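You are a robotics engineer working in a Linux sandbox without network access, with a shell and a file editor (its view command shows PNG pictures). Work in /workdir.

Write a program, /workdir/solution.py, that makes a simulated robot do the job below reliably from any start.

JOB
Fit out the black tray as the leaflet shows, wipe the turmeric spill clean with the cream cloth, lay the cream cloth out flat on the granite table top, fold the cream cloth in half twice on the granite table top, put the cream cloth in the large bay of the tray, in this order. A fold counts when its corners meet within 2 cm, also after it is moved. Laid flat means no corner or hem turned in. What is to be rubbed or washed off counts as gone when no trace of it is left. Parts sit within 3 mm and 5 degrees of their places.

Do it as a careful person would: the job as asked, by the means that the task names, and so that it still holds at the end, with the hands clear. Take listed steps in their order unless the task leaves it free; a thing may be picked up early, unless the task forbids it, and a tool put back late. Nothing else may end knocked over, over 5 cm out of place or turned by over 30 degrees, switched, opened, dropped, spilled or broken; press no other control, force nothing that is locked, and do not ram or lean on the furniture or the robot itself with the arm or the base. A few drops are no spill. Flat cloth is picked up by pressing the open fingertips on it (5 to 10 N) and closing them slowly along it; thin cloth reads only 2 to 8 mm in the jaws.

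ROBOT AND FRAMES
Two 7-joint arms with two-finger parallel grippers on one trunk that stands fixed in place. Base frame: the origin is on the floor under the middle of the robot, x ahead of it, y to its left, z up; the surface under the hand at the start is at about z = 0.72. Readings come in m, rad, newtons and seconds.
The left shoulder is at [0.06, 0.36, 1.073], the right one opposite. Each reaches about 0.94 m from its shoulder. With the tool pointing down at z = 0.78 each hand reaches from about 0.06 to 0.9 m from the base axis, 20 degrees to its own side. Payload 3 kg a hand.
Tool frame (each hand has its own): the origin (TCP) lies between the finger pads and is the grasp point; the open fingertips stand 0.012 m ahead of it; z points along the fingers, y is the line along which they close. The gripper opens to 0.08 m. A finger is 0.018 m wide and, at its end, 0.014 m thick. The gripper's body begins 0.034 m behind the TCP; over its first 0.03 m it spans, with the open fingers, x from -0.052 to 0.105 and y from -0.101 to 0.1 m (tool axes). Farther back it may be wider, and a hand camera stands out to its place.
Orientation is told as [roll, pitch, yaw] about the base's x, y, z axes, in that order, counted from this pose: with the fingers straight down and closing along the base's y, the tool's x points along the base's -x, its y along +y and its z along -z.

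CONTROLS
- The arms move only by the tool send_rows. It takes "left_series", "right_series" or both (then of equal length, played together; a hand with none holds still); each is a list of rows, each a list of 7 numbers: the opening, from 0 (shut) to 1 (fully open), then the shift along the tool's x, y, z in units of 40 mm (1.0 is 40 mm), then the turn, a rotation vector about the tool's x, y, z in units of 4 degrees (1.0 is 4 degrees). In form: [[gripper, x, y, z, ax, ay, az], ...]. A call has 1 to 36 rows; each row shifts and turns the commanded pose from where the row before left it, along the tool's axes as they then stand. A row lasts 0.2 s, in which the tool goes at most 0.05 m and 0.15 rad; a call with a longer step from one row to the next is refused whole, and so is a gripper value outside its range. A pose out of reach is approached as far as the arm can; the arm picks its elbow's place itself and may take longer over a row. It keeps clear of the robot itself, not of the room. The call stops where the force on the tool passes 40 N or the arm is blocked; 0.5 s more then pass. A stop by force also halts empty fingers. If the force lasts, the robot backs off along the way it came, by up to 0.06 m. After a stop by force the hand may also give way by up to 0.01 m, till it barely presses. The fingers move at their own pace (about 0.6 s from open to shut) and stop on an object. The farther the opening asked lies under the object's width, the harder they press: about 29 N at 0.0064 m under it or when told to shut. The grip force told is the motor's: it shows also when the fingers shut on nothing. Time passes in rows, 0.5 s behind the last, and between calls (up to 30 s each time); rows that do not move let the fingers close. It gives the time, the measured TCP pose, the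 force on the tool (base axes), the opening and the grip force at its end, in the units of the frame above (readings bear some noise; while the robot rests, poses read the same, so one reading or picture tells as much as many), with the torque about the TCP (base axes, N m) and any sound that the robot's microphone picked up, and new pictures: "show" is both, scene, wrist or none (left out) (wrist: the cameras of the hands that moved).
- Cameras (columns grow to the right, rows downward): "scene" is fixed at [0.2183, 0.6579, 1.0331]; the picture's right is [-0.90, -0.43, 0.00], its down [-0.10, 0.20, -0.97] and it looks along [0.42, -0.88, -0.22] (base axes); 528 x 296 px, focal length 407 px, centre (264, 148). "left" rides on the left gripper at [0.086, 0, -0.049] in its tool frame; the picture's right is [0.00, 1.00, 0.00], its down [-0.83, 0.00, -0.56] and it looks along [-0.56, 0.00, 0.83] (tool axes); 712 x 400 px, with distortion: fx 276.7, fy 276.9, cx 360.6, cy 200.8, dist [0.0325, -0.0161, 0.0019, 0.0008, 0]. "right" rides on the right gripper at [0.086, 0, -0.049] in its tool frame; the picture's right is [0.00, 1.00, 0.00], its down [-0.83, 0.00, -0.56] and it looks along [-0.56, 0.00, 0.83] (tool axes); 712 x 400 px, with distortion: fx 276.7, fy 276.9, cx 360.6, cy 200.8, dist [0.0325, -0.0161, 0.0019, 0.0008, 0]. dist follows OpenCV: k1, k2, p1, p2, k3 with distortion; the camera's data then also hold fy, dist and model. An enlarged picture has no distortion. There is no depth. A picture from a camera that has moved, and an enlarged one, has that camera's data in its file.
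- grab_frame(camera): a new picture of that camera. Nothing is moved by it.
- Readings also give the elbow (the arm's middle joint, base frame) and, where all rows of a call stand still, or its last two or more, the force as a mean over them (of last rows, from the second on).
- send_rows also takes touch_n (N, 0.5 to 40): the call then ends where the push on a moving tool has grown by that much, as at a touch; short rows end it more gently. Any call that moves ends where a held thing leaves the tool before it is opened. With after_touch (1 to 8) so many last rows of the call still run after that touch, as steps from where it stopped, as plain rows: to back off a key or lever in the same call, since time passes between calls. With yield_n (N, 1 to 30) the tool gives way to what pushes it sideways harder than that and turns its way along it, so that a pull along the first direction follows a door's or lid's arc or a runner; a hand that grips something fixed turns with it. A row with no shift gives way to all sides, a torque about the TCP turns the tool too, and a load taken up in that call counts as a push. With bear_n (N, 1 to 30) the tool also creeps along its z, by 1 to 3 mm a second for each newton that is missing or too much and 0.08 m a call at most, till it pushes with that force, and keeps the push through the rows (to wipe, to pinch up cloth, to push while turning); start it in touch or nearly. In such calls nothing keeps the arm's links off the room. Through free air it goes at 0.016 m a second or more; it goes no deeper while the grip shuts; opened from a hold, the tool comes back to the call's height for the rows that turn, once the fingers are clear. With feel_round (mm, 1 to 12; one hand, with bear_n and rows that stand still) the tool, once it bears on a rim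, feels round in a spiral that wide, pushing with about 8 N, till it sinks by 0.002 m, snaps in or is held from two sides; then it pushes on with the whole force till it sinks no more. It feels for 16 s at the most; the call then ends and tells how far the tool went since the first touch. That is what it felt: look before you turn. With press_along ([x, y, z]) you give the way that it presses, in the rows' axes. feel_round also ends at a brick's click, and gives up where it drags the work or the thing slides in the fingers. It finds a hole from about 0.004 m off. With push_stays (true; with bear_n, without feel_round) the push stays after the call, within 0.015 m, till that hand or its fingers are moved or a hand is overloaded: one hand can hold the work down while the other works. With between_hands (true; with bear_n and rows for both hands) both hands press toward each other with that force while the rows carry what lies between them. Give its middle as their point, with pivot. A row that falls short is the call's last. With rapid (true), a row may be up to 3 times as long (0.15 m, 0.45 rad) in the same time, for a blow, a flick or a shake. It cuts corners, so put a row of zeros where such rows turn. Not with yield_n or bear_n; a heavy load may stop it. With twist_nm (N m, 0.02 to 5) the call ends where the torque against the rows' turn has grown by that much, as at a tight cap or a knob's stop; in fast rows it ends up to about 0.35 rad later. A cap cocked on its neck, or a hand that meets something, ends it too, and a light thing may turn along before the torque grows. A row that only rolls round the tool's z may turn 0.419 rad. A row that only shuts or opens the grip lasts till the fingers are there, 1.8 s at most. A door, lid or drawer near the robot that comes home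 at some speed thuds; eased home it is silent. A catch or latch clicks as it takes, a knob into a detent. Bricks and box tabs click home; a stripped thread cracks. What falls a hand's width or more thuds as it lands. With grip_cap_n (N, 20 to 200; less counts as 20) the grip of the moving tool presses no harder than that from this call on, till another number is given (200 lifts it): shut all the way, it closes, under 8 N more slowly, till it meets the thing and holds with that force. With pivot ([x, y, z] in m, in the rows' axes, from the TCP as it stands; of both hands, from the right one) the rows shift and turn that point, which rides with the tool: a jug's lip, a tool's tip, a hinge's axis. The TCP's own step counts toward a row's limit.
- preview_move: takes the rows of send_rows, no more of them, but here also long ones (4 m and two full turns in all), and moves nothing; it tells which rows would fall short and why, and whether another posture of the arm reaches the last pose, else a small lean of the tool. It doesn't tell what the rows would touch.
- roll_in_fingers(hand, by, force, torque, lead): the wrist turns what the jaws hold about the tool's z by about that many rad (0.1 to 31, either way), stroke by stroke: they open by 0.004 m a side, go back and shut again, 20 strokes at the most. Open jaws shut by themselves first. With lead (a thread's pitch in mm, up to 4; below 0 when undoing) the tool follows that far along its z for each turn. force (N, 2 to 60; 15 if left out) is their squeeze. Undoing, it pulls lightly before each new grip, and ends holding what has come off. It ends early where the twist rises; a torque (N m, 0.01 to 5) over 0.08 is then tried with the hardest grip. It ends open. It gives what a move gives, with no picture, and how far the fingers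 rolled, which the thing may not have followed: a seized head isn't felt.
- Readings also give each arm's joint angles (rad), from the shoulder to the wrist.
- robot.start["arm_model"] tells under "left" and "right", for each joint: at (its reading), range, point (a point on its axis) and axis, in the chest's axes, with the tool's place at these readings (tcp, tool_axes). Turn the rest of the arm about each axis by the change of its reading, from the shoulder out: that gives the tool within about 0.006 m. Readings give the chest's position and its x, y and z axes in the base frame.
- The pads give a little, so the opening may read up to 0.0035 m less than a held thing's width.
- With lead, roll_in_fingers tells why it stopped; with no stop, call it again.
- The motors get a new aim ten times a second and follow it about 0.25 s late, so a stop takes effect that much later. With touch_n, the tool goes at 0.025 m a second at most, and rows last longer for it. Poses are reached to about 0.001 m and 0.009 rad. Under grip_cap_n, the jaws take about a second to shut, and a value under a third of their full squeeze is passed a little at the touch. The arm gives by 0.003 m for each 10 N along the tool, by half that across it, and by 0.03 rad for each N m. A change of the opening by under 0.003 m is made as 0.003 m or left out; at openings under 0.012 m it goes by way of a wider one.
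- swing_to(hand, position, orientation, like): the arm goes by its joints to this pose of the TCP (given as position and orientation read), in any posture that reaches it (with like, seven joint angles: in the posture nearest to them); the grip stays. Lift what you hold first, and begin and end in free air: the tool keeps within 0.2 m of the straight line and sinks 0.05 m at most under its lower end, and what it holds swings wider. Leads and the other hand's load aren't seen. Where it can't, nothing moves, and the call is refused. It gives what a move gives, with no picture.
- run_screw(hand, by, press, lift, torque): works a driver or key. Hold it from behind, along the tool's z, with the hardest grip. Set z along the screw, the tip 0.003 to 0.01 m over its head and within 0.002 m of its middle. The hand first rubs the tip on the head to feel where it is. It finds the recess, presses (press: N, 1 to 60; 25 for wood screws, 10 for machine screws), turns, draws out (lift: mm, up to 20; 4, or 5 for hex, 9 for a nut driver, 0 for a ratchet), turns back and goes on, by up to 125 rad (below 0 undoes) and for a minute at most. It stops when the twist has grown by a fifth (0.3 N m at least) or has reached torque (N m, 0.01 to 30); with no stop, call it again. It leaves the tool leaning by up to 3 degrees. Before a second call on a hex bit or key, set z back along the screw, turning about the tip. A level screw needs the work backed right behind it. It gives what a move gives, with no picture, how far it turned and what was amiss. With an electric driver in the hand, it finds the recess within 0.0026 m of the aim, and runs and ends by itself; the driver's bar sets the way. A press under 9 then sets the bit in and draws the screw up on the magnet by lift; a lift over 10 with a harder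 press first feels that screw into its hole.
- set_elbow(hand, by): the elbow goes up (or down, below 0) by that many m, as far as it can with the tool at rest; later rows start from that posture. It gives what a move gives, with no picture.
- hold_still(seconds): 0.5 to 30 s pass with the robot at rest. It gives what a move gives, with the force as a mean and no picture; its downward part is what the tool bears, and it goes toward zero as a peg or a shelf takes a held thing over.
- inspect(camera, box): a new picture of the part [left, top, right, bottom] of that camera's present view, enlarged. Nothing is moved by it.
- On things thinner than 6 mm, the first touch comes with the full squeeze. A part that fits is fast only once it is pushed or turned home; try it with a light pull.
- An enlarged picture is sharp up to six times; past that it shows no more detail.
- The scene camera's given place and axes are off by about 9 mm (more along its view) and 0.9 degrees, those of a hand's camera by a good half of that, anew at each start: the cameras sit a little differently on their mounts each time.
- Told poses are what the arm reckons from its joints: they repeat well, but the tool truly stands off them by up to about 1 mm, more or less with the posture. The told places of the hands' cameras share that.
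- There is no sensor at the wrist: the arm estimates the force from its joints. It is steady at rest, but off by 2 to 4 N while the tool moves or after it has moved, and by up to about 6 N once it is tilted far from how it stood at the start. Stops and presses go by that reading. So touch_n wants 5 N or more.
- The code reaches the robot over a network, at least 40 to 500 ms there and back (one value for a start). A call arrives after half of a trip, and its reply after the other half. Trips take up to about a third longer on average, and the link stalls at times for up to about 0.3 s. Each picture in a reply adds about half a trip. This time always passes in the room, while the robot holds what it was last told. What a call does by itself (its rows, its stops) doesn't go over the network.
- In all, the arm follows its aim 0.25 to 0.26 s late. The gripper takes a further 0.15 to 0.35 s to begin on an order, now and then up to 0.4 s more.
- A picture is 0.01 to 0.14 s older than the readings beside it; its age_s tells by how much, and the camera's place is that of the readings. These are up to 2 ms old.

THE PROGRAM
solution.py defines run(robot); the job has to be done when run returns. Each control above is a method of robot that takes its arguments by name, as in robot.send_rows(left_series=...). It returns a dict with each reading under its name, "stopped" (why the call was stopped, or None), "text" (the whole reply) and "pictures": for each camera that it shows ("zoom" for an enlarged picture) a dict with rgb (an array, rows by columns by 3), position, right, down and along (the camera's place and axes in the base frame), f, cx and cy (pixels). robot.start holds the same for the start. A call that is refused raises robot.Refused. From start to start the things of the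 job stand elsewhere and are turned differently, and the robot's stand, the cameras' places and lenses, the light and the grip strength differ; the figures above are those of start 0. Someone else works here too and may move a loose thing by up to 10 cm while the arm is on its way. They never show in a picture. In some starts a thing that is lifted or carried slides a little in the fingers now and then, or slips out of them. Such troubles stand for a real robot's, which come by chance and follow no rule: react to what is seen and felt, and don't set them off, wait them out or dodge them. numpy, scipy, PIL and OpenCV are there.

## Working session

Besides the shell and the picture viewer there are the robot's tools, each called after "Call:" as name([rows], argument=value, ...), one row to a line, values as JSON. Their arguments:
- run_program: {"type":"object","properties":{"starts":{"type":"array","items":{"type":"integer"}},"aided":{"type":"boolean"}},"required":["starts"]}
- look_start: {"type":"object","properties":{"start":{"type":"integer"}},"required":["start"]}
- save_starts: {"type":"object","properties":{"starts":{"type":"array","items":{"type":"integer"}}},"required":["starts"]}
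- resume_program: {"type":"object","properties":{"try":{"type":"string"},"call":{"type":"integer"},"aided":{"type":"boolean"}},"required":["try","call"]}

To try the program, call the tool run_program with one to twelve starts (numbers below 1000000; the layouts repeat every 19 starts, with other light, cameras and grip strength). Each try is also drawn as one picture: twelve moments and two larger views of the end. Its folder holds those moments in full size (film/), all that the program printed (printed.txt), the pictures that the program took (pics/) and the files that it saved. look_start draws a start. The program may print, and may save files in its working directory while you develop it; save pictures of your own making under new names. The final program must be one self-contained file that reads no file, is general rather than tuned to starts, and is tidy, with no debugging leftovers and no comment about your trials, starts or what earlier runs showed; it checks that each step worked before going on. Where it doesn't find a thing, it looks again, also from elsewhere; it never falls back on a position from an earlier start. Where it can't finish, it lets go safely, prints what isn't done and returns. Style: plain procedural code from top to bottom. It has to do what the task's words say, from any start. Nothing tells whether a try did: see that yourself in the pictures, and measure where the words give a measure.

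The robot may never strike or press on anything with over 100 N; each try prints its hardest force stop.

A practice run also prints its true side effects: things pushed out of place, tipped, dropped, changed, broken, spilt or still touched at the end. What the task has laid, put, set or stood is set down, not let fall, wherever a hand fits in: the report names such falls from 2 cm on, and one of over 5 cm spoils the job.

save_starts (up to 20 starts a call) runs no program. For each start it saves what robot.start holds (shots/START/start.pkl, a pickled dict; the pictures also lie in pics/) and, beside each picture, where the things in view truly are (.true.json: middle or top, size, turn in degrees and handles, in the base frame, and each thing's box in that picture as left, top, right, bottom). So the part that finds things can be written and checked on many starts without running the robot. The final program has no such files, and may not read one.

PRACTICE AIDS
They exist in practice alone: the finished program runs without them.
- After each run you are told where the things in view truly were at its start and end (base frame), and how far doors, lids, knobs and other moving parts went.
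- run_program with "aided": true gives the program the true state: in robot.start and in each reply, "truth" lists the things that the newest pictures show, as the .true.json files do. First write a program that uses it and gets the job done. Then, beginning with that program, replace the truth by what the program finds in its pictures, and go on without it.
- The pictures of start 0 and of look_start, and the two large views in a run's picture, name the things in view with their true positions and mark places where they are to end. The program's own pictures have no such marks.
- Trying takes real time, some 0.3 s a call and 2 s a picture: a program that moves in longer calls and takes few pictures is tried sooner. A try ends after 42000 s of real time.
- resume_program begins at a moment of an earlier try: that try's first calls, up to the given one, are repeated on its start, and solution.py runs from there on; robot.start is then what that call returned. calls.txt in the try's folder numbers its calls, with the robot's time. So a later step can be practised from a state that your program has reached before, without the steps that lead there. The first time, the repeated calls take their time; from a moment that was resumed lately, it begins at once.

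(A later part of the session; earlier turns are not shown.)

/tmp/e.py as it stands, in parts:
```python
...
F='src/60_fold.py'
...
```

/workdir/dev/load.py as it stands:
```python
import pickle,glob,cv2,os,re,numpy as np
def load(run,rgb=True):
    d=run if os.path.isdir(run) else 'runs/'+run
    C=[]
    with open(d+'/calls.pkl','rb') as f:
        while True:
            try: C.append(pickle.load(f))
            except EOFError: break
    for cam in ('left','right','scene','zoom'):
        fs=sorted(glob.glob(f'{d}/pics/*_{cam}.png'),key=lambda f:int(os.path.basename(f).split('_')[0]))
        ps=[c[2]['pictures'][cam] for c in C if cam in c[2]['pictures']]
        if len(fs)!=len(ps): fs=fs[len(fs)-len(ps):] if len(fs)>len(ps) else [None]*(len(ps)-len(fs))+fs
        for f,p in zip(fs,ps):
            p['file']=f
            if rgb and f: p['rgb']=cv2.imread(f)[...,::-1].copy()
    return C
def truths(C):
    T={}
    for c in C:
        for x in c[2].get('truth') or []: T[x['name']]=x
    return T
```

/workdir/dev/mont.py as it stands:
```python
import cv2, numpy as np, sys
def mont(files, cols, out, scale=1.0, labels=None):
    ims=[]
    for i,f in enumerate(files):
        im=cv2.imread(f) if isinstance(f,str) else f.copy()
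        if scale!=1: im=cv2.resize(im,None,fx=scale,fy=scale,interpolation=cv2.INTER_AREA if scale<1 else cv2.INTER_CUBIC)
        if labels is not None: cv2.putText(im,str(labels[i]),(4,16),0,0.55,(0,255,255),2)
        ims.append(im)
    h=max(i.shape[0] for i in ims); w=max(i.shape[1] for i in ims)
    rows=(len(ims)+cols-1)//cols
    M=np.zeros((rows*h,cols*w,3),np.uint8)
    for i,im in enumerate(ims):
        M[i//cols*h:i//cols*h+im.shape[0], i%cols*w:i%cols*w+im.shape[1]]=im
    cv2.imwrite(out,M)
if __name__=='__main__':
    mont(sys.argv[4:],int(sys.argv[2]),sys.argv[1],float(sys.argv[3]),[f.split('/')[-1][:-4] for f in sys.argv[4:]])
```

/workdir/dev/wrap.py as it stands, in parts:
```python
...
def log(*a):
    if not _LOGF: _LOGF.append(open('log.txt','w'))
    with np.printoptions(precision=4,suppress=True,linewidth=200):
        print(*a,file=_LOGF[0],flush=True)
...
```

```bash
cd /workdir && cat src/40_see.py; cat dev/wrap.py; cat dev/f1r.py; cat dev/f1p.py; cat dev/k.py; ls runs | tail -40
```

```text
# ---------------------------------------------------------------- seeing cloth, spill and edge

SHEET = np.array([0.354, 0.279])        # the cloth, laid out
CLOTH_TOP = TABLE + 0.003
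MAP = make_grid((0.58, 0.05), (0.39, 0.81), 0.0015)
OUTWARD = np.array([0.0, 1.0])          # over the table's left edge, the only one with room
CORNER_SIGNS = np.array([[1, 1], [-1, 1], [-1, -1], [1, -1]])


def warmth(rgb):
    """Cream, red and turmeric are warm; the granite, its shadows and its glare are not."""
    return rgb[..., 0] - rgb[..., 2]


def is_warm(rgb):
    return warmth(rgb) > 0.07 + 0.04 * rgb[..., 2]


def cloth_cells(view):
    """Which cells of the map a view shows as cloth, which as its red band, and which at all."""
    bare = {**view, "rgb": np.where(leaflet_shade(view, 0.004)[..., None], np.float32(1), view["rgb"])}
    rgb, seen = top_view(bare, MAP, CLOTH_TOP)
    red = coloured(rgb, "red") & seen
    rgb = blur(rgb, 0.8)
    warm = seen & is_warm(rgb)
    sure = morph(red | warm & (rgb[..., 2] > 1.35) & (warmth(rgb) > 0.19), cv2.MORPH_OPEN, 1)
    return warm & morph(sure, cv2.MORPH_DILATE, 5), red, seen


def largest_sheet(cells):
    """The largest patch of cloth, with its black stripes filled in."""
    patches = blobs(morph(morph(cells, cv2.MORPH_CLOSE, 10), cv2.MORPH_OPEN, 1), 2000)
    return ndimage.binary_fill_holes(patches[0]) if patches else None


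def middle_of(cells):
    points = to_world(MAP, np.argwhere(cells))
    return (points.min(0) + points.max(0)) / 2


def note_cloth(views):
    mask = largest_sheet(np.any([cloth_cells(view)[0] for view in views], axis=0))
    state["cloth"] = None if mask is None else middle_of(mask)


def look_down_on(spot, height=0.32):
    """A picture from above a spot on the table, by the hand on that side."""
    hand = "left" if spot[1] > 0.0 else "right"
    position, axes = at(spot, TABLE + height), tool(0, 0.3)
    position[0] = np.clip(position[0], 0.4, state["leaflet"][0][0] - 0.06)
    while not reachable(hand, position, axes) and position[0] > 0.4:
        position[:2] += 0.01 * unit(shoulder(hand)[:2] - position[:2])
    unwind()
    state["grip"][hand] = JAW
    travel({hand: (position, axes)})
    return look(hand)


def scan_cloth():
    """The cloth's outline, from as many views above it as it takes to see all of it."""
    places = [(0.55, 0.25), (0.55, -0.15), (0.5, 0.55), (0.7, 0.3), (0.55, -0.45)]
    spot, mask = state["cloth"], None
    found, red, seen = np.zeros((3, *MAP["shape"]), bool)
    for _ in range(5):
        news = cloth_cells(look_down_on(places.pop(0) if spot is None else spot))
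        found, red, seen = [old | new & ~seen for old, new in zip((found, red, seen), news)]
        mask, spot = largest_sheet(found), None
        if mask is None:
            continue
        cuts = blobs(morph(mask, cv2.MORPH_DILATE, 3) & ~seen, 4)
        if not cuts:
            break
        spot = middle_of(cuts[0])
    if mask is None:
        raise RuntimeError("the cloth was not found")
    state["cloth"] = middle_of(mask)
    return describe_cloth(mask, red)


def describe_cloth(mask, red):
    contour = max(cv2.findContours(mask.astype(np.uint8), cv2.RETR_EXTERNAL,
                                   cv2.CHAIN_APPROX_NONE)[0], key=len)
    inside, outside = (cv2.distanceTransform(cells.astype(np.uint8), cv2.DIST_L2, 5)
                       for cells in (mask, ~mask))
    return {"outline": to_world(MAP, contour[:, 0, ::-1]), "depth": (inside - outside) * MAP["step"],
            "centre": to_world(MAP, np.argwhere(mask).mean(0)),
            "cover": mask.sum() * MAP["step"] ** 2 / SHEET.prod(),
            "red": to_world(MAP, np.argwhere(red & mask))}


def depth_in(cloth, points):
    """How far points lie inside the cloth's outline."""
    cells = to_cells(MAP, np.reshape(points, (-1, 2)))
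    return ndimage.map_coordinates(cloth["depth"], cells.T, order=1, mode="nearest")


def cloth_in_place(cloth, hand):
    """Whether a hand that hovers over the cloth still sees it where it was."""
    if np.linalg.norm(cloth["centre"] - state.pop("doubted", np.inf)) < 0.01:
        return True                     # a tall heap only seems to have moved from close by
    view = look(hand)
    found, _, seen = cloth_cells(view)
    distance = np.linalg.norm(grid_points(MAP) - view["position"][:2], axis=2)
    slant = distance / (view["position"][2] - TABLE)
    gone = ~morph(found | ~seen, cv2.MORPH_DILATE, 8) & (cloth["depth"] > 0.002 + 0.004 * slant)
    come = found & (cloth["depth"] < -0.01 - 0.025 * slant) & (cloth["depth"] > -0.11)
    log("unmoved", [int(np.sum(c & (slant < 2.2))) for c in (gone, come)])
    if np.sum((gone | come) & (slant < 2.2)) * MAP["step"] ** 2 > 0.0005:
        state["doubted"] = cloth["centre"]
    return "doubted" not in state


def outermost(points, way, band=0.002):
    """The middle of those points that reach farthest in a direction."""
    reach = points @ unit(way)
    return points[reach > reach.max() - band].mean(0) + 0.002 * unit(way)


def corners_of(cloth, yaw):
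    """The outline's four corners, anticlockwise from the one ahead and to the left of a yaw."""
    return np.array([outermost(cloth["outline"], way) for way in CORNER_SIGNS @ spin(yaw)[:2, :2].T])


def loose_end(cloth):
    """The outline's right end, leaving out the red band, which no corner is near."""
    outline = cloth["outline"]
    plain = np.linalg.norm(outline[:, None] - cloth["red"][::5], axis=2).min(1, initial=0.02)
    return outermost(outline[plain == plain.max()], -OUTWARD, 0.012)


def inward_at(cloth, tip):
    """The way into the cloth from a tip of its outline."""
    ways = circle(0.04)[:, :2]
    return unit(depth_in(cloth, tip + ways).clip(0) @ ways)


def spot_corner(hand, corner, way):
    """Where a hand's camera now shows a corner that lay about there and points that way."""
    points = to_world(MAP, np.argwhere(cloth_cells(look(hand))[0]))
    points = points[np.linalg.norm(points - corner, axis=1) < 0.045]
    return outermost(points, way) if len(points) > 50 else corner


def spot_hem(hand, corner):
    """The y at which a hand's camera shows the right-hand hem that runs ahead from a corner."""
    grid = make_grid(corner + (0.025, 0), (0.012, 0.04), 0.0005)
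    warm = warmth(top_view(look(hand), grid, CLOTH_TOP)[0]).mean(0)
    return to_world(grid, (0, np.sum(warm < (2 * warm[0] + warm[-1]) / 3)))[1]


def fit_sheet(cloth):
    """The yaw of the open sheet that best explains an outline, and where its corners would be."""
    best, most = None, -np.inf
    for yaw in np.radians(np.arange(0, 180, 1.5)):
        axes = spin(yaw)[:2, :2]
        outline, red = cloth["outline"][::2] @ axes, cloth["red"][::66] @ axes
        for signs in CORNER_SIGNS:
            centre = signs * (np.percentile(outline * signs, 97, axis=0) - SHEET / 2)
            outside = (abs(outline - centre) - SHEET / 2).max(1)
            score = (np.exp(-(outside / 0.012) ** 2).sum() - 3 * np.sum(outside > 0.025)
                     + np.sum(abs(red[:, 1] - centre[1]) < 0.035))
            if score > most:
                best, most = (yaw, (centre + CORNER_SIGNS * SHEET / 2) @ axes.T), score
    return best


def shortfall(cloth, corner):
    """How far the outline stays back from where a corner should be, and the way out to it."""
    ways = circle(1.0, count=120)[:, :2]
    gaps = ways @ corner - (cloth["outline"] @ ways.T).max(0)
    return gaps.max(), ways[gaps.argmax()]


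def bluntness(cloth, corner):
    """How far a corner falls short of the point where the hems beside it would meet."""
    first = np.linalg.norm(cloth["outline"] - corner, axis=1).argmin()
    outline = np.roll(cloth["outline"], -first, axis=0)
    normals, levels = [], []
    for half in np.array_split(outline, 2):
        hem = half[abs(np.linalg.norm(half - corner, axis=1) - 0.06) < 0.03]
        normals.append(np.linalg.svd(hem - hem.mean(0))[2][1])
        levels.append(normals[-1] @ hem.mean(0))
    return -depth_in(cloth, np.linalg.lstsq(np.array(normals), levels, rcond=None)[0])[0]


def folded_yaw(cloth):
    """The direction from a folded cloth's open side to the red band on its first crease."""
    angle = np.radians(cv2.minAreaRect(cloth["outline"].astype(np.float32))[2])
    to_red = cloth["red"].sum(0) - len(cloth["red"]) * cloth["centre"]
    return max(angle + np.arange(4) * np.pi / 2, key=lambda yaw: direction(yaw) @ to_red)


def corner_spread(corners, index):
    """Look closely at one corner of a folded cloth: how far does the top layer's corner lie
    inside the outermost ones? Only the top layer shows its dark hem along both sides."""
    corner, step = corners[index], 0.0005
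    ways = np.array([unit(corners[i] - corner) for i in (index - 1, index + 1)])
    points = corner + (np.moveaxis(np.indices((180, 180)), 0, -1) * step - 0.02) @ ways
    view = look_down_on(corner + (0.075, 0), 0.1)
    rgb = blur(sample(view, np.insert(points, 2, TABLE + 0.007, axis=2))[0], 0.8)
    cloth = morph(morph(is_warm(rgb), cv2.MORPH_OPEN, 2), cv2.MORPH_CLOSE, 6)
    cloth = ndimage.binary_fill_holes(cloth)
    if not cloth[:60, :60].any():
        return np.inf
    light = np.log(rgb.mean(2) + 0.05)
    level = np.median(light[cloth])
    light = ndimage.grey_closing(np.where(cloth, light.clip(level - 0.6), level), 11)
    across, along = np.indices((141, 141)) - 70
    kernels = []
    for slope in np.linspace(-0.3, 0.3, 7):
        depth = np.where((along > 12) & (along < 64), across - slope * along, -1)
        hem, inner = (depth > 2) & (depth < 10), (depth > 13) & (depth < 22)
        kernels.append(inner / inner.sum() - hem / hem.sum())
    score = np.minimum(*[np.max([cv2.filter2D(light, -1, kernel) for kernel in side], axis=0)
                         for side in (kernels, np.swapaxes(kernels, 1, 2))])[:110, :110]
    peaks = (score == ndimage.maximum_filter(score, 11)) & (score > 0.7 * score.max())
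    top = max(np.argwhere(peaks), key=sum, default=np.array(score.shape))
    near = np.argwhere(cloth[:top[0] + 30, :top[1] + 30])
    spread = np.linalg.norm(top - near.min(0, initial=180)) * step
    log("spread", index, top - near.min(0, initial=180), round(1000 * spread, 1), round(score[tuple(top - 1)], 2), round(score.max(), 2))
    return spread


def find_stain(view, spot, half, faintest):
    """The points of bare table round a spot that are tinted with turmeric."""
    cloth = morph(morph(cloth_cells(view)[0], cv2.MORPH_CLOSE, 10), cv2.MORPH_DILATE, 10)
    points = np.dstack([grid_points(MAP), np.full(MAP["shape"], TABLE)])
    tray = placed(state["tray"], standing_box(TRAY_SIZE * [1, 1, 2], 0.012))
    clear = view["clear"] & ~leaflet_shade(view, 0.015) & ~silhouette(view, tray)
    rgb, seen = sample({**view, "clear": clear}, points)
    bare = morph(seen, cv2.MORPH_ERODE, 3) & ~cloth & (abs(points[..., :2] - spot) < half).all(2)
    tint = blur(warmth(rgb) / np.maximum(rgb.mean(2), 1), 1.5)
    stained = bare & (tint > np.median(tint[bare]) + faintest)
    log("stain", stained.sum(), bare.sum(), np.percentile(tint[bare], [0, 1, 50, 99, 99.9, 100]))
    return points[morph(stained, cv2.MORPH_OPEN, 1)][:, :2]


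def find_table_edge():
    """The y of the table's left edge: only the top looks the same from two places."""
    grid = make_grid((0.47, 0.65), (0.08, 0.3), 0.001)
    edge, speckles = 0.6, []
    for x, back in ((0.45, 0.12), (0.51, 0.05), (0.47, 0.05), (0.51, 0.02), (0.46, 0.03)):
        travel({"left": (np.array([x, edge - back, TABLE + 0.17]), tool(0, 0.3))})
        rgb, seen = top_view(look("left"), grid)
        ripple = np.gradient(blur(np.log(rgb.mean(2) + 0.01), 1), axis=0)
        speckles.append(ripple.clip(-0.02, 0.02) * seen)
        if len(speckles) > 1:
            a, b = speckles[-2:]
            likeness = (a * b).sum(0) / np.sqrt((a * a).sum(0) * (b * b).sum(0) + 1e-12)
            best = np.percentile(likeness, 90)
            before, edge = edge, to_world(grid, (0, np.cumsum(likeness - 0.4 * best).argmax() + 1))[1]
            log("edge", edge, best)
            if len(speckles) > 2 and abs(edge - before) < 0.01 and best > 0.25:
                return edge
    raise RuntimeError("the table's edge was not found")


# ---- development wrapper ----
import pickle as _pk, time as _tm, traceback as _tb
_LOGF=[]; CAP=2400
def log(*a):
    if not _LOGF: _LOGF.append(open('log.txt','w'))
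    with np.printoptions(precision=4,suppress=True,linewidth=200):
        print(*a,file=_LOGF[0],flush=True)
class _Spy:
    def __init__(s,robot):
        s._r=robot; s.start=robot.start; s.Refused=robot.Refused; s._f=open('calls.pkl','wb'); s.n=0; s.T={}; s.t0=_tm.time()
        s._keep('start',{},robot.start)
    def _keep(s,name,kw,r):
        d={k:v for k,v in r.items() if k!='pictures'}
        d['pictures']={c:{k:v for k,v in p.items() if k!='rgb'} for c,p in (r.get('pictures') or {}).items()}
        _pk.dump((name,kw,d),s._f); s._f.flush()
        for x in r.get('truth') or []: s.T[x['name']]=x
        if 'time' in r and name!='start':
            hs=[h for h in ('left','right') if h+'_series' in kw or kw.get('hand')==h]
            log('  #%d'%s.n,r['time'],name[:5],{k:v for k,v in kw.items() if 'series' not in k and k not in('position','orientation','like')} or '',*['%s %s %s F%s w%s'%(h[0].upper(),r[h+'_position'],r[h+'_orientation'],r[h+'_contact_force'],r[h+'_grip_width']) for h in hs],r['stopped'] or '',*[l for l in r['text'].split('\n') if not l.startswith(('time','left_','right_','chest','stopped')) and 'joints allow' not in l])
        elif name!='start': log('  #%d'%s.n,name,kw.get('camera',''),*[(x['own_corners'],x['lies_open']) for x in r.get('truth') or [] if 'cloth' in x['name']],*['SPILL' for x in r.get('truth') or [] if 'spill' in x['name']])
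    def __getattr__(s,name):
        f=getattr(s._r,name)
        def g(**kw):
            if state['reading'].get('time',0)-s.start.get('time',0)>CAP: raise SystemError('time cap')
            r=f(**kw); s.n+=1; s._keep(name,kw,r); return r
        return g
_run=run
def run(robot):
    spy=_Spy(robot)
    try: _run(spy)
    except Exception:
        log(_tb.format_exc()); print('EXC',_tb.format_exc().split('\n')[-2])
    finally: log('wall',_tm.time()-spy.t0)

def dump_state(tag=''):
    t=state['robot'].T.get('cream cloth')
    log('STAGE',tag,state['robot'].n,state['reading'].get('time'))
    if t: log('TRUTH',tag,t['own_corners'],t['lies_open'],t['top_z'])
    _pk.dump({k:v for k,v in state.items() if k not in ('robot','reading')},open('state_%s.pkl'%tag,'wb'))
def peek(tag):
    if state['robot'].T:
        state['robot'].grab_frame(camera='left'); t=state['robot'].T['cream cloth']; log('TRUTH',tag,t['own_corners'],t['lies_open'],t['top_z'])
def begin(robot):
    state.clear()
    state.update(robot=robot, reading=robot.start, grip={hand: JAW for hand in HANDS}, mount={}, grey={}, tray=None, parts={}, seated=set(), fallen={})
# first fold per attempt: bottom-near, top-bottom at release and after the stroke
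import sys,re,glob,numpy as np
def cs(l): return np.array(eval(l[l.index('[['):l.index(']]')+2]))*1000
def f(v): return ('%4d'*len(v))%tuple(np.round(v))
N=int(sys.argv[1])
for g in sys.argv[2:]:
  for d in sorted(glob.glob('runs/'+g+'*')):
    A=[]
    for l in open(d+'/log.txt'):
        if l.startswith('TRUTH flat'): A.append(dict(flat=cs(l),w=[],b=[],stop=0)); e=A[-1]
        if not A: continue
        if l.startswith('flat'): pass
        if l.startswith('WIDTH') and 'near' not in e: e['w']=[round(1000*float(x),1) for x in l.split()[1:]]
        if 'held thing' in l and 'rel' not in e: e['stop']+=1
        if l.startswith('near'): e['near']=np.array([float(x) for x in re.findall(r'-?\d+\.\d*',l)]).reshape(2,2)*1000
        if l.startswith('TRUTH rel1'): e['rel']=cs(l)
        if l.startswith('TRUTH s '): e['s']=cs(l)
        if l.startswith('beyond'): e['b'].append(int(l.split()[2]))
    for e in A[:N]:
        if 'rel' not in e: print(d[-3:],'no release',e['w']); continue
        F=e['flat']; o=[]
        for k in (0,1):
            ids=[i for i in range(4) if (F[i,1]>F[:,1].mean())==(k==0)]
            bot,top=sorted(ids,key=lambda i:F[i,0]); a=e['rel']
            o.append('z0%3d%3d'%(F[bot,2]-721,F[top,2]-721)+' bot'+f((a[bot,:2]-e['near'][k]))+' e'+f(a[top]-a[bot])+(' >'+f(e['s'][top]-e['s'][bot]) if 's' in e else ' '*14))
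        print(d[-3:],' | '.join(o),e['b'],e['w'],'S'*e['stop'])
# first-fold pinch readings against the outcome
import sys,re,glob,pickle,numpy as np
sys.path.insert(0,'dev')
def cs(l): return np.array(eval(l[l.index('[['):l.index(']]')+2]))*1000
rows={0:[],1:[]}
for g in sys.argv[1:]:
  for d in sorted(glob.glob('runs/'+g+'*')):
    on=False; P=[]
    for l in open(d+'/log.txt'):
        if l.startswith('TRUTH flat'): on=True; F=cs(l); P=[]
        if on and 'bear_n' in l: P.append([[np.array(eval(x)) for x in m] for m in re.findall(r'[LR] (\[[^]]*\]) (\[[^]]*\]) F(\[[^]]*\])',l)])
        if on and l.startswith('WIDTH'): w=[1000*float(x) for x in l.split()[1:]]
        if on and l.startswith('TRUTH rel1'):
            a=cs(l)
            for k in (0,1):
                ids=[i for i in range(4) if (F[i,1]>F[:,1].mean())==(k==0)]; bot,top=sorted(ids,key=lambda i:F[i,0]); p,q=P[0][k],P[-1][k]
                rows[k].append(((a[top]-a[bot])[0],'%s e%4d z0%2d hem%5.1f in%5.1f pitch%4d%4d roll%4d z%6.1f%6.1f F%4.1f%5.1f w%4.1f'%(d[-3:],(a[top]-a[bot])[0],F[top,2]-721,p[0][0]*1000+20-F[top,0],abs(p[0][1]*1000-F[top,1]),p[1][1]*1000,q[1][1]*1000,p[1][0]*1000,p[0][2]*1000-732,q[0][2]*1000-732,p[2][2],q[2][2],w[k])))
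            break
for k in rows:
    R=sorted(rows[k]); print('\n'.join(r[1] for r in (R if k==0 else R[:4]+R[-9::2]))); print()
# k.py RUNGLOB : corner offsets (from c2, the bottom one) at each stage
import sys,re,glob,itertools,numpy as np
def cs(l): return np.array(eval(l[l.index('[['):l.index(']]')+2]))*1000
def gap(c): return round(max(np.linalg.norm(a-b) for a,b in itertools.combinations(c,2)))
def f(v): return ','.join('%d'%round(x) for x in v)
def rel(c): return ' '.join(f(c[i]-c[2]) for i in (3,0,1))+' =%d'%gap(c)
for d in sorted(glob.glob('runs/'+sys.argv[1]+'*')):
    o=[d.split('start')[1]]; n=0; w=''
    for l in open(d+'/log.txt'):
        if l.startswith('VAR'): o.append(l[4:].strip())
        if l.startswith('sheet'): n+=1
        if l.startswith('WIDTH'): w=l.split()[-1]
        if l.startswith('TRUTH flat'): o.append('flat(%d)'%n)
        if l.startswith('TRUTH fold1'):
            c=cs(l); o.append('f1 '+f(c[0]-c[1])+' '+f(c[3]-c[2]))
        if l.startswith('drawn'): o.append('dr %.0f'%(1000*float(l.split()[1])))
        for t in ('fold2','held','in','rel ','stowed','patted'):
            if l.startswith('TRUTH '+t): o.append(t+(' w%.1f '%(1000*float(w)) if t in('held','in') else ' ')+rel(cs(l)))
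        if l.startswith(('Runtime','System','Value','Key','Type','Index','Name')): o.append(l.strip()[:60])
    print(' | '.join(o))
093_start468
093_start469
093_start470
093_start471
093_start472
093_start473
093_start474
093_start475
093_start476
093_start477
093_start478
093_start479
094_start480
094_start481
094_start482
094_start483
094_start484
094_start485
094_start486
094_start487
094_start488
094_start489
094_start490
094_start491
095_start468
096_start468
097_start468
098_start468
099_start492
099_start493
099_start494
099_start495
099_start496
099_start497
099_start498
099_start499
099_start500
099_start501
099_start502
099_start503
```

```bash
cd /workdir && : > dev/cv.py && python3 dev/f1r.py 1 093 094 099 && for r in 099_start492 099_start493 099_start497 093_start470 093_start471 099_start494; do echo $r $(grep -m1 'STAGE flat' runs/$r/log.txt); done; cat dev/f1v.py
```

```text
468 z0  0  0 bot  -4   0 e   0   0   8 >  -1   0   8 | z0  0  1 bot  -2  -7 e   8   3  18 >   2   2  12 [] [2.6, 2.6] 
469 z0  0  1 bot  -1   2 e   8  -2   5 >   6  -3   2 | z0  0  1 bot  -8  -3 e  24   3  22 >  12   3  14 [] [1.6, 2.4] 
470 z0  0  0 bot  -4   5 e -18  -2  10 > -23  -7   9 | z0  0  1 bot  -2   5 e   6  13  16 >  -1  12  12 [] [2.4, 2.4] 
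471 z0  0  0 bot  -2   2 e  84 -13   6 >  78  13   3 | z0  0  1 bot  -2  -1 e   0  11  19 > -12   9  12 [] [2.5, 2.5] 
472 z0  0  0 bot  -3   2 e  -4  -2   6 >  -4  -2   6 | z0  0  1 bot  -2   1 e  13  -3  20 >   2  -4  13 [] [2.9, 2.4] 
473 z0  1  5 bot   1   0 e   4  -2   8 >   1  -3   4 | z0  0  1 bot  -8  -4 e  25   4  20 >  15   5  14 [] [1.9, 3.0] 
474 z0  0  0 bot  -3   1 e   6   2  12 >   4   4   8 | z0  0  1 bot  -3  -4 e   5   1  17 >  -1   1  13 [] [2.6, 2.4] 
475 z0  0  0 bot  -2   3 e -10  -4  10 > -11  -4   9 | z0  0  1 bot  -2   0 e  15   3  21 >   4   2  14 [] [2.5, 2.5] 
476 z0  0  0 bot  -4  -1 e   3   0  13 >   0   0   9 | z0  0  1 bot  -3  -5 e  11   5  19 >   2   4  14 [] [3.2, 2.5] 
477 z0  0  0 bot  -2   9 e  -8   0  12 > -11   0   6 | z0  0  1 bot  -3   0 e  10   4  20 >   1   4  14 [] [2.3, 2.3] 
478 z0  0  0 bot  -2   2 e  -3  -2  12 >  -5  -2   7 | z0  0  1 bot  -4  -1 e  15   0  20 >   5   1  14 [] [2.4, 2.4] 
479 z0  0  0 bot  -2   3 e  -2   1   2 >  -3   1   2 | z0  0  1 bot  -5  -5 e  18   5  18 >   9   3  13 [] [2.5, 2.5] 
480 z0  0  0 bot  -3   3 e   0  -2  12 >  -2  -2  10 | z0  0  1 bot  -4  -2 e  13   1  20 >   2   1  14 [] [2.8, 2.8] 
481 z0  0  0 bot  -2   0 e   4   0  11 >   1   0   6 | z0  0  1 bot  -3  -4 e  12   3  20 >   2   2  13 [] [2.5, 2.9] 
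482 z0  0  6 bot  -1   0 e  10  -1   6 >   8  -2   2 | z0  0  1 bot  -6  -5 e  20   6  19 >  10   5  13 [] [2.0, 2.5] 
483 z0  0  0 bot  -2   3 e   0  -3  14 >  -9  -6   8 | z0  0  1 bot  -2  -1 e  12   3  21 >   1   2  14 [] [10.1, 2.5] 
484 z0  0  4 bot  -1  -1 e   8   2   3 >   7   1   2 | z0  0  1 bot  -8  -5 e  24   5  19 >  12   4  13 [] [2.0, 2.5] 
485 z0  0  6 bot   0   2 e   9   0   3 >   8   0   3 | z0  0  1 bot  -9  -3 e  25   3  20 >  14   2  15 [] [1.9, 2.3] 
486 z0  0  0 bot  -3   1 e   4   3  11 >   3   4   8 | z0  7  1 bot   0  -5 e   7   0  13 >  -1   0   8 [] [2.8, 2.7] 
487 z0  0  0 bot  -4   2 e   5   2  12 >   4   2   9 | z0  0  1 bot  -4 -11 e  12   4  20 >   2   3  14 [] [2.6, 2.6] 
488 z0  0  0 bot  -3   0 e  -1  -2   8 >  -1  -2   6 | z0  0  1 bot  -4  -5 e   9   1  16 >   4   2  11 [] [2.4, 2.4] 
489 z0  0  4 bot  -2  -1 e  13   0   7 >   4  -2   2 | z0  0  1 bot  -6  -5 e  25   6  21 >  11   6  14 [] [1.8, 2.4] S
490 z0  0  0 bot  -1   0 e   6   0  18 >  -4  -1   8 | z0  0  1 bot  -2  -6 e  13   2  20 >   3   1  14 [] [2.9, 2.9] 
491 z0  0  0 bot   1   7 e -10  -7  13 > -13  -7  10 | z0  0  1 bot  -3  -1 e  16  -2  19 >   7  -2  13 [] [2.6, 2.6] 
492 z0  1  0 bot   0   4 e -20   0   3               | z0  0  1 bot  -2   2 e  -2  17  18               [21] [2.9, 2.6] 
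493 z0  0  0 bot  -4   3 e  82   4   2 >  77  18   2 | z0  0  1 bot  -3  -3 e  51  15   5 > -11  18  20 [2, 1] [2.7, 3.0] 
494 z0  0  0 bot   2  -4 e   9  -1  20 >  -8  -8  12 | z0  0  1 bot  -6  -6 e  15  11  26 >  14   9  25 [0, -9] [1.7, 2.4] 
496 z0  1  0 bot  -3   0 e   3  -1  12 >   0   0   8 | z0  0  1 bot  -2  -6 e  15   4  20 >   4   4  14 [-1, 2] [2.5, 2.5] 
497 z0  0  0 bot  -3   3 e -22  -4   7               | z0  0  1 bot  -3  -3 e   3   8  15               [25] [2.5, 2.5] 
498 z0  0  0 bot  -2   2 e  -3  -1   4 >  -3  -1   4 | z0  0  1 bot  -3  -1 e  15   2  19 >   4   2  13 [2, 2] [3.0, 3.0] 
499 z0  1  0 bot   4   4 e  10   4  12 >   5   4   9 | z0  0  1 bot  -3  -3 e  13   6  20 >   7   5  16 [-12, -13] [2.9, 2.9] 
500 z0  0  0 bot  -2   0 e   7   1  11 >   5   1   8 | z0  0  1 bot  -3  -1 e  12   3  20 >   2   2  14 [-7, -26] [2.6, 2.6] 
501 z0  0  0 bot  -2   1 e   3   0  12 >   2   1   8 | z0  0  1 bot  -4  -2 e  12   1  19 >   4   0  14 [-3, -22] [3.0, 3.0] 
502 z0  0  7 bot   0   0 e  10  -1   5 >   4  -2   2 | z0  0  1 bot  -9  -4 e  26   5  21 >  12   5  14 [-1, 7] [1.8, 2.5] 
503 z0  0  0 bot  -4   2 e   5   0   6 >  -1   0   6 | z0  0  1 bot  -2   0 e   7   3  20 >  -2   2  13 [-4, -4] [2.9, 2.5] 
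099_start492 STAGE flat 144 290.3
099_start493 STAGE flat 190 363.3
099_start497 STAGE flat 150 302.1
093_start470 STAGE flat 157 305.4
093_start471 STAGE flat 192 385.8
099_start494 STAGE flat 137 326.2
# f1v.py hand run... : the held corner in mid-arc and the corner after release
import sys,glob,pickle; sys.path.insert(0,'dev')
from load import *
from mont import mont
h=sys.argv[1]; ims=[];L=[];rows=[[],[],[]]
for g in sys.argv[2:]:
    r=glob.glob('runs/'+g.replace('_','_start'))[0]; C=load(r,rgb=False); G=[]; on=False
    for l in open(r+'/log.txt'):
        if l.startswith('STAGE flat'): on=True
        if on and l.startswith('  #') and 'grab_frame '+h in l: G.append(int(l.split()[0][1:]))
        if l.startswith('TRUTH rel1') and h=='left' or l.startswith('beyond right'): break
    G=G[-3:] if h=='left' else G[-2:]
    for k,n in enumerate(G):
        im=cv2.imread(C[n][2]['pictures'][h]['file']); rows[k].append((cv2.resize(im[60:400,190:530],(220,220),interpolation=cv2.INTER_AREA),g[-3:]))
rows=[x for x in rows if x]
mont([i for r in rows for i,_ in r],len(rows[0]),'view/a.png',1,[t for r in rows for _,t in r])
```

```bash
cd /workdir && awk '/STAGE flat/{c++} c==1' runs/099_start492/log.txt | head -24 | cut -c1-260; for r in 099_start493 099_start497 093_start470 093_start471 099_start501; do echo $r; awk '/STAGE flat/{c++} c==1' runs/$r/log.txt | grep -m1 -B2 WIDTH | cut -c1-100; done; cat dev/load.py; cat dev/mont.py; cat dev/sh.py
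```

```text
STAGE flat 144 290.3
TRUTH flat [[0.675, 0.282, 0.721], [0.399, 0.268, 0.722], [0.406, -0.08, 0.721], [0.687, -0.067, 0.722]] 0.99 0.732
  #145 294.5 send_  L [0.6565, 0.2577, 0.7947] [-0.004, 0.0, -1.548] F[-1.3, 2.0, 0.2] w0.0401 R [0.6642, -0.0458, 0.7943] [0.002, 0.003, 1.6] F[0.9, 0.0, 0.6] w0.0396 
  #146 grab_frame left ([[0.675, 0.282, 0.721], [0.399, 0.268, 0.722], [0.406, -0.08, 0.721], [0.687, -0.067, 0.722]], 0.99) SPILL
unmoved [0, 0]
  #147 296.4 send_  L [0.6574, 0.257, 0.7374] [0.002, 0.003, -1.547] F[-0.1, 0.2, -1.2] w0.0401 R [0.6666, -0.0472, 0.7384] [-0.004, 0.002, 1.6] F[0.3, -0.1, 1.5] w0.0396 
  #148 298.2 send_ {'bear_n': 8, 'grip_cap_n': 200} L [0.6582, 0.257, 0.7337] [-0.004, 0.003, -1.546] F[-2.3, 0.7, 8.2] w0.0403 R [0.6668, -0.0467, 0.7339] [-0.002, 0.002, 1.6] F[0.6, -1.0, 6.9] w0.0396 
  #149 315.9 send_ {'bear_n': 8} L [0.6586, 0.2566, 0.7338] [-0.002, 0.007, -1.543] F[-2.0, 0.5, 9.8] w0.0036 R [0.6675, -0.0458, 0.7341] [-0.004, -0.003, 1.6] F[1.2, 0.4, 7.8] w0.0029 
WIDTH 0.0036 0.0029
  #150 316.9 send_  L [0.6577, 0.2574, 0.7443] [-0.002, 0.007, -1.543] F[0.1, -0.2, -1.6] w0.0029 R [0.6667, -0.0463, 0.7454] [-0.004, -0.003, 1.6] F[0.9, 0.2, -0.6] w0.0026 
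WIDTH 0.0029 0.0026
  #151 319.6 send_  L [0.522, 0.252, 0.8167] [0.124, -0.006, -1.559] F[1.2, -2.7, 0.7] w0.0029 R [0.5264, -0.0573, 0.8168] [-0.12, -0.003, 1.585] F[1.8, 2.7, 0.9] w0.0026 
  #152 grab_frame left ([[0.525, 0.283, 0.832], [0.417, 0.277, 0.723], [0.425, -0.08, 0.721], [0.529, -0.075, 0.804]], 0.54) SPILL
  #153 grab_frame right ([[0.525, 0.283, 0.832], [0.417, 0.277, 0.723], [0.425, -0.08, 0.721], [0.529, -0.075, 0.804]], 0.54) SPILL
near [0.4178 0.2752] [ 0.4268 -0.0792]
  #154 322.0 send_  L [0.4586, 0.2513, 0.7524] [0.295, 0.002, -1.558] F[1.2, -3.4, 0.7] w0.0029 R [0.4625, -0.0581, 0.7529] [-0.295, 0.0, 1.585] F[1.2, 3.9, 1.1] w0.0026 
  #155 324.4 send_  L [0.4588, 0.2527, 0.7521] [0.3, 0.003, -1.558] F[0.2, 0.7, 0.3] w0.0799 R [0.4624, -0.0586, 0.7517] [-0.299, 0.005, 1.583] F[0.4, -0.7, 0.2] w0.0797 
  #156 325.7 send_  L [0.4461, 0.2518, 0.7949] [0.146, -0.002, -1.546] F[-0.1, 0.4, 0.2] w0.0799 R [0.4543, -0.0586, 0.7953] [-0.15, -0.002, 1.593] F[-0.1, 0.4, 0.5] w0.0797 
  #157 grab_frame left ([[0.398, 0.279, 0.724], [0.418, 0.279, 0.721], [0.425, -0.077, 0.721], [0.423, -0.06, 0.739]], 0.51) SPILL
TRUTH rel1 [[0.398, 0.279, 0.724], [0.418, 0.279, 0.721], [0.425, -0.077, 0.721], [0.423, -0.06, 0.739]] 0.51 0.739
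  #158 grab_frame left ([[0.398, 0.279, 0.724], [0.418, 0.279, 0.721], [0.425, -0.077, 0.721], [0.423, -0.06, 0.739]], 0.51) SPILL
beyond left 21
  #159 329.9 send_  L [0.4912, 0.0986, 1.0401] [0.004, 0.3, 0.003] F[0.2, 0.4, -0.5] w0.0799 R [0.3801, -0.44, 0.9896] [0.004, -0.001, -0.004] F[0.1, 1.6, -0.3] w0.0797 
  #160 grab_frame left ([[0.398, 0.279, 0.724], [0.418, 0.279, 0.721], [0.425, -0.077, 0.721], [0.423, -0.06, 0.739]], 0.51) SPILL
099_start493
  #194 370.9 send_ {'bear_n': 8, 'grip_cap_n': 200} L [0.7106, 0.2549, 0.734] [-0.004, -0.004, -1.56
  #195 378.7 send_ {'bear_n': 8} L [0.7106, 0.2547, 0.7342] [0.0, -0.002, -1.557] F[-1.5, -1.8, 7.9]
WIDTH 0.0027 0.003
099_start497
  #154 310.4 send_ {'bear_n': 8, 'grip_cap_n': 200} L [0.7088, 0.2595, 0.734] [-0.009, 0.004, -1.546
  #155 315.3 send_ {'bear_n': 8} L [0.7091, 0.2597, 0.7341] [-0.005, 0.0, -1.547] F[-0.7, -1.3, 8.6]
WIDTH 0.0025 0.0025
093_start470
  #161 313.0 send_ {'bear_n': 8, 'grip_cap_n': 200} L [0.6883, 0.2763, 0.7337] [-0.004, 0.005, -1.56
  #162 317.6 send_ {'bear_n': 8} L [0.6882, 0.2762, 0.7339] [0.0, 0.002, -1.567] F[0.5, -0.4, 4.7] w
WIDTH 0.0024 0.0027
093_start471
  #196 393.9 send_ {'bear_n': 8, 'grip_cap_n': 200} L [0.7069, 0.2602, 0.734] [-0.009, -0.004, -1.54
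  #197 398.5 send_ {'bear_n': 8} L [0.7071, 0.26, 0.7343] [0.0, -0.007, -1.55] F[0.1, 0.8, 8.2] w0.0
WIDTH 0.0025 0.0025
099_start501
  #139 272.4 send_ {'bear_n': 8, 'grip_cap_n': 200} L [0.7019, 0.2579, 0.7332] [0.0, 0.0, -1.538] F[
  #140 280.4 send_ {'bear_n': 8} L [0.7022, 0.2575, 0.7332] [0.002, 0.003, -1.536] F[-0.5, 0.1, 9.8]
WIDTH 0.0039 0.0033
import pickle,glob,cv2,os,re,numpy as np
def load(run,rgb=True):
    d=run if os.path.isdir(run) else 'runs/'+run
    C=[]
    with open(d+'/calls.pkl','rb') as f:
        while True:
            try: C.append(pickle.load(f))
            except EOFError: break
    for cam in ('left','right','scene','zoom'):
        fs=sorted(glob.glob(f'{d}/pics/*_{cam}.png'),key=lambda f:int(os.path.basename(f).split('_')[0]))
        ps=[c[2]['pictures'][cam] for c in C if cam in c[2]['pictures']]
        if len(fs)!=len(ps): fs=fs[len(fs)-len(ps):] if len(fs)>len(ps) else [None]*(len(ps)-len(fs))+fs
        for f,p in zip(fs,ps):
            p['file']=f
            if rgb and f: p['rgb']=cv2.imread(f)[...,::-1].copy()
    return C
def truths(C):
    T={}
    for c in C:
        for x in c[2].get('truth') or []: T[x['name']]=x
    return T
import cv2, numpy as np, sys
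def mont(files, cols, out, scale=1.0, labels=None):
    ims=[]
    for i,f in enumerate(files):
        im=cv2.imread(f) if isinstance(f,str) else f.copy()
        if scale!=1: im=cv2.resize(im,None,fx=scale,fy=scale,interpolation=cv2.INTER_AREA if scale<1 else cv2.INTER_CUBIC)
        if labels is not None: cv2.putText(im,str(labels[i]),(4,16),0,0.55,(0,255,255),2)
        ims.append(im)
    h=max(i.shape[0] for i in ims); w=max(i.shape[1] for i in ims)
    rows=(len(ims)+cols-1)//cols
    M=np.zeros((rows*h,cols*w,3),np.uint8)
    for i,im in enumerate(ims):
        M[i//cols*h:i//cols*h+im.shape[0], i%cols*w:i%cols*w+im.shape[1]]=im
    cv2.imwrite(out,M)
if __name__=='__main__':
    mont(sys.argv[4:],int(sys.argv[2]),sys.argv[1],float(sys.argv[3]),[f.split('/')[-1][:-4] for f in sys.argv[4:]])
# sh.py RUN first last : top views at each 'sheet' step
import sys,glob,pickle; sys.path.insert(0,'dev')
from load import *
from mont import mont
for f in sorted(glob.glob('src/*.py')): exec(open(f).read())
r=glob.glob('runs/'+sys.argv[1])[0]; C=load(r,rgb=False); S=pickle.load(open(sorted(glob.glob(r+'/state_*.pkl'))[0],'rb'))
ims=[];L=[];n=0;j=0
for l in open(r+'/log.txt'):
    if l.startswith('  #') and 'grab_frame' in l: n=int(l.split()[0][1:]); h=l.split()[2]
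    if l.startswith('sheet'):
        j+=1
        if not int(sys.argv[2])<=j<=int(sys.argv[3]): continue
        c=[float(x) for x in l[l.index('[')+1:l.index(']')].split()]
        p=C[n][2]['pictures'][h]; p['rgb']=cv2.imread(p['file'])[...,::-1].copy()
        rgb,_=top_view(make_view(p,S['mount'][h],S['grey'][h]),make_grid(c,0.22,0.22/85),TABLE+0.004)
        ims.append(np.clip(rgb**0.8*105,0,255).astype(np.uint8)[::-1,::-1,::-1].copy()); L.append(str(j))
mont(ims,7,'view/a.png',1,L)
```

```bash
cd /workdir && cat > dev/f1c.py <<'E'
# corner relative to the TCP in mid-arc against the outcome
import sys,re,glob,numpy as np
def cs(l): return np.array(eval(l[l.index('[['):l.index(']]')+2]))*1000
def f(v): return ('%4d'*len(v))%tuple(np.round(v))
R={0:[],1:[]}
for g in sys.argv[1:]:
  for d in sorted(glob.glob('runs/'+g+'*')):
    n=0; on=False
    for l in open(d+'/log.txt'):
        if l.startswith('TRUTH flat'): on=True; F=cs(l); n+=1; mid=None
        if not on: continue
        if 'send_' in l and ' R ' in l and ' L ' in l: P=[np.array(eval(m))*1000 for m in re.findall(r'[LR] (\[[^]]*\])',l)]; W=[float(x)*1000 for x in re.findall(r' w(0\.\d+)',l)]
        if 'grab_frame' in l and '[[' in l: c=cs(l)
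        if l.startswith('near'): mid=(c,P,W)
        if l.startswith('TRUTH rel1') and mid:
            a=cs(l); on=False
            for k in (0,1):
                ids=[i for i in range(4) if (F[i,1]>F[:,1].mean())==(k==0)]; bot,top=sorted(ids,key=lambda i:F[i,0])
                e=a[top]-a[bot]
                R[k].append((n>1,e[0],'%s.%d e%s c%s w%.1f'%(d[-3:],n,f(e),f(mid[0][top]-mid[1][k]),mid[2][k])))
for k in R: R[k].sort()
for a,b in zip(R[0],R[1]): print(a[2],' | ',b[2])
E
python3 dev/f1c.py 093 094 099
```

```text
497.1 e -22  -4   7 c  16  27   8 w2.5  |  492.1 e  -2  17  18 c   3 -18 -13 w2.6
492.1 e -20   0   3 c   3  31  15 w2.9  |  471.1 e   0  11  19 c   2 -18 -13 w2.5
470.1 e -18  -2  10 c  16  24   5 w2.4  |  497.1 e   3   8  15 c   3 -13 -13 w2.5
475.1 e -10  -4  10 c   2  26 -13 w2.5  |  474.1 e   5   1  17 c   2 -19 -13 w2.4
491.1 e -10  -7  13 c   2  23 -12 w2.6  |  470.1 e   6  13  16 c   2 -13 -13 w2.4
477.1 e  -8   0  12 c   1  20 -11 w2.3  |  486.1 e   7   0  13 c   3 -20 -13 w2.7
472.1 e  -4  -2   6 c   1  24 -12 w2.9  |  503.1 e   7   3  20 c   2 -19 -12 w2.5
478.1 e  -3  -2  12 c   3  24 -12 w2.4  |  468.1 e   8   3  18 c   3 -21 -13 w2.6
498.1 e  -3  -1   4 c   2  26 -12 w3.0  |  488.1 e   9   1  16 c   3 -20 -13 w2.4
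479.1 e  -2   1   2 c   2  23 -11 w2.5  |  477.1 e  10   4  20 c   3 -21 -12 w2.3
488.1 e  -1  -2   8 c   2  20 -13 w2.7  |  476.1 e  11   5  19 c   3 -19 -12 w2.5
468.1 e   0   0   8 c   2  22 -12 w2.6  |  481.1 e  12   3  20 c   3 -20 -13 w2.9
480.1 e   0  -2  12 c   2  24 -12 w2.8  |  483.1 e  12   3  21 c   2 -20 -13 w2.5
483.1 e   0  -3  14 c   1  24 -12 w10.1  |  487.1 e  12   4  20 c   2 -21 -13 w2.6
476.1 e   3   0  13 c   2  22 -12 w3.2  |  500.1 e  12   3  20 c   3 -20 -12 w2.6
496.1 e   3  -1  12 c   2  23 -12 w2.5  |  501.1 e  12   1  19 c   2 -21 -14 w3.0
501.1 e   3   0  12 c   3  23 -13 w3.0  |  472.1 e  13  -3  20 c   3 -21 -13 w2.4
473.1 e   4  -2   8 c   0  20   1 w1.9  |  480.1 e  13   1  20 c   1 -21 -13 w2.8
481.1 e   4   0  11 c   2  24 -12 w2.5  |  490.1 e  13   2  20 c   2 -20 -13 w2.9
486.1 e   4   3  11 c   2  24 -12 w2.8  |  499.1 e  13   6  20 c   2 -20 -13 w2.9
487.1 e   5   2  12 c   2  22 -13 w2.6  |  475.1 e  15   3  21 c   2 -18 -13 w2.5
503.1 e   5   0   6 c   3  25 -14 w2.9  |  478.1 e  15   0  20 c   3 -22 -13 w2.4
474.1 e   6   2  12 c   2  23 -13 w2.6  |  494.1 e  15  11  26 c  11 -13 -24 w2.4
490.1 e   6   0  18 c   2  22 -13 w2.9  |  496.1 e  15   4  20 c   3 -21 -13 w2.5
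500.1 e   7   1  11 c   2  24 -13 w2.6  |  498.1 e  15   2  19 c   3 -19 -13 w3.0
469.1 e   8  -2   5 c  -1  22   3 w1.6  |  491.1 e  16  -2  19 c   2 -22 -13 w2.6
484.1 e   8   2   3 c  -1  21   2 w2.0  |  479.1 e  18   5  18 c   2 -17 -13 w2.5
485.1 e   9   0   3 c   1  21   1 w1.9  |  482.1 e  20   6  19 c   2 -20 -13 w2.5
494.1 e   9  -1  20 c   9  22  -6 w1.7  |  469.1 e  24   3  22 c   2 -21 -13 w2.4
482.1 e  10  -1   6 c  -1  20   1 w2.0  |  484.1 e  24   5  19 c   2 -18 -13 w2.5
499.1 e  10   4  12 c   2  21 -12 w2.9  |  473.1 e  25   4  20 c   2 -21 -13 w2.9
502.1 e  10  -1   5 c   0  20   4 w1.8  |  485.1 e  25   3  20 c   2 -19 -13 w2.3
489.1 e  13   0   7 c   0  20   3 w1.8  |  489.1 e  25   6  21 c   2 -22 -13 w2.4
493.1 e  82   4   2 c  12  27   6 w2.7  |  502.1 e  26   5  21 c   2 -20 -12 w2.5
471.1 e  84 -13   6 c   3  27  18 w2.5  |  493.1 e  51  15   5 c   2 -16 -13 w3.0
493.3 e -26  -5   3 c   2  25 -12 w2.5  |  492.4 e -48   1  -1 c   3 -18 -13 w2.9
492.5 e -24  -9   0 c   0  15  11 w2.6  |  502.4 e -21   6  17 c   6 -16   3 w6.9
494.3 e -20  -3   2 c   3  19 -11 w2.6  |  503.2 e  -8   2   7 c   2  -2   3 w10.7
492.3 e -10 -22  10 c   0  19  -3 w2.9  |  493.2 e  -3   5  17 c   3 -19 -11 w3.0
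502.3 e  -8 -22  21 c   2  23  -9 w3.0  |  496.2 e  -3   4  12 c   0 -19  -3 w2.2
502.5 e  -6  -3  12 c   5  23  -9 w10.3  |  500.4 e  -3   1   8 c   6 -16   3 w7.6
500.5 e  -4  -8   5 c   4   5   3 w10.9  |  498.3 e   0  -3   4 c   2 -17 -10 w2.6
496.3 e   0   0  19 c   2  22 -12 w2.5  |  500.2 e   2 -19   4 c   2 -17  -1 w2.0
492.4 e   5 -10  13 c   1   5  -6 w2.9  |  497.4 e   4   0   3 c   2 -20 -13 w2.5
499.2 e   6  -1   3 c  -1   8  11 w2.2  |  492.5 e   6  20  12 c   1  -1   3 w2.4
494.2 e  10  -7  16 c   4  23 -12 w3.0  |  490.2 e   7  -5   8 c  14 -28  -6 w1.4
496.2 e  10  -4  10 c   2  21 -12 w2.5  |  496.3 e   7   2   3 c   1 -23   1 w2.2
500.3 e  13  15  17 c   1  20 -11 w2.3  |  494.2 e   9   0  18 c   1 -20 -15 w1.9
471.2 e  14  -4  22 c   2  17 -13 w2.5  |  499.2 e  10  11   7 c  21  17 -30 w1.7
497.4 e  15  -6   1 c  -1   9   2 w2.5  |  492.6 e  11  -4  18 c   3 -16 -13 w2.9
493.2 e  17  -2   2 c  -2   5  11 w1.9  |  497.2 e  13   5  18 c   3 -21 -12 w2.5
499.3 e  17   3  16 c   1  22 -14 w2.6  |  502.5 e  16   3  17 c   2 -21 -13 w2.5
502.2 e  17 -12   2 c  -1   6  12 w2.1  |  471.2 e  17  -3  20 c   2 -22 -12 w2.5
492.6 e  22  -4  18 c   0  22 -13 w2.4  |  493.3 e  17  11  21 c   3 -12 -12 w2.5
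503.2 e  22 -16  24 c   2   6 -12 w2.5  |  502.2 e  17   6  18 c  12 -24  -1 w1.8
490.2 e  23 -35   8 c  19   6 -21 w2.5  |  500.5 e  20  23  17 c   2  -8 -11 w2.3
500.4 e  25  -9   0 c   0   7   4 w2.6  |  502.3 e  22   8  18 c   2 -19 -13 w3.0
498.3 e  28  -1  28 c   1  24 -13 w2.6  |  492.3 e  28   0   2 c  16 -10 -12 w2.2
497.2 e  29  -3   6 c  -2  16   5 w1.9  |  500.3 e  34  28  25 c   7   6 -15 w1.7
500.2 e  33  -7   8 c  -1  -3   6 w2.3  |  492.2 e  56  -5   7 c   8 -26 -12 w2.4
498.2 e  41   5   2 c   3  20 -12 w2.6  |  497.3 e  61  14   4 c   2 -13  -5 w2.5
502.4 e  58   3  37 c  15  18  -1 w2.5  |  499.3 e  73  14  -1 c  16 -20  -4 w1.9
497.3 e  70   1   7 c   2  17 -16 w1.9  |  498.2 e  74  18   2 c   9 -15 -23 w2.6
492.2 e  77 -11   4 c  18  20 -11 w2.9  |  494.3 e  93  52   2 c  14 -14 -24 w1.7
```

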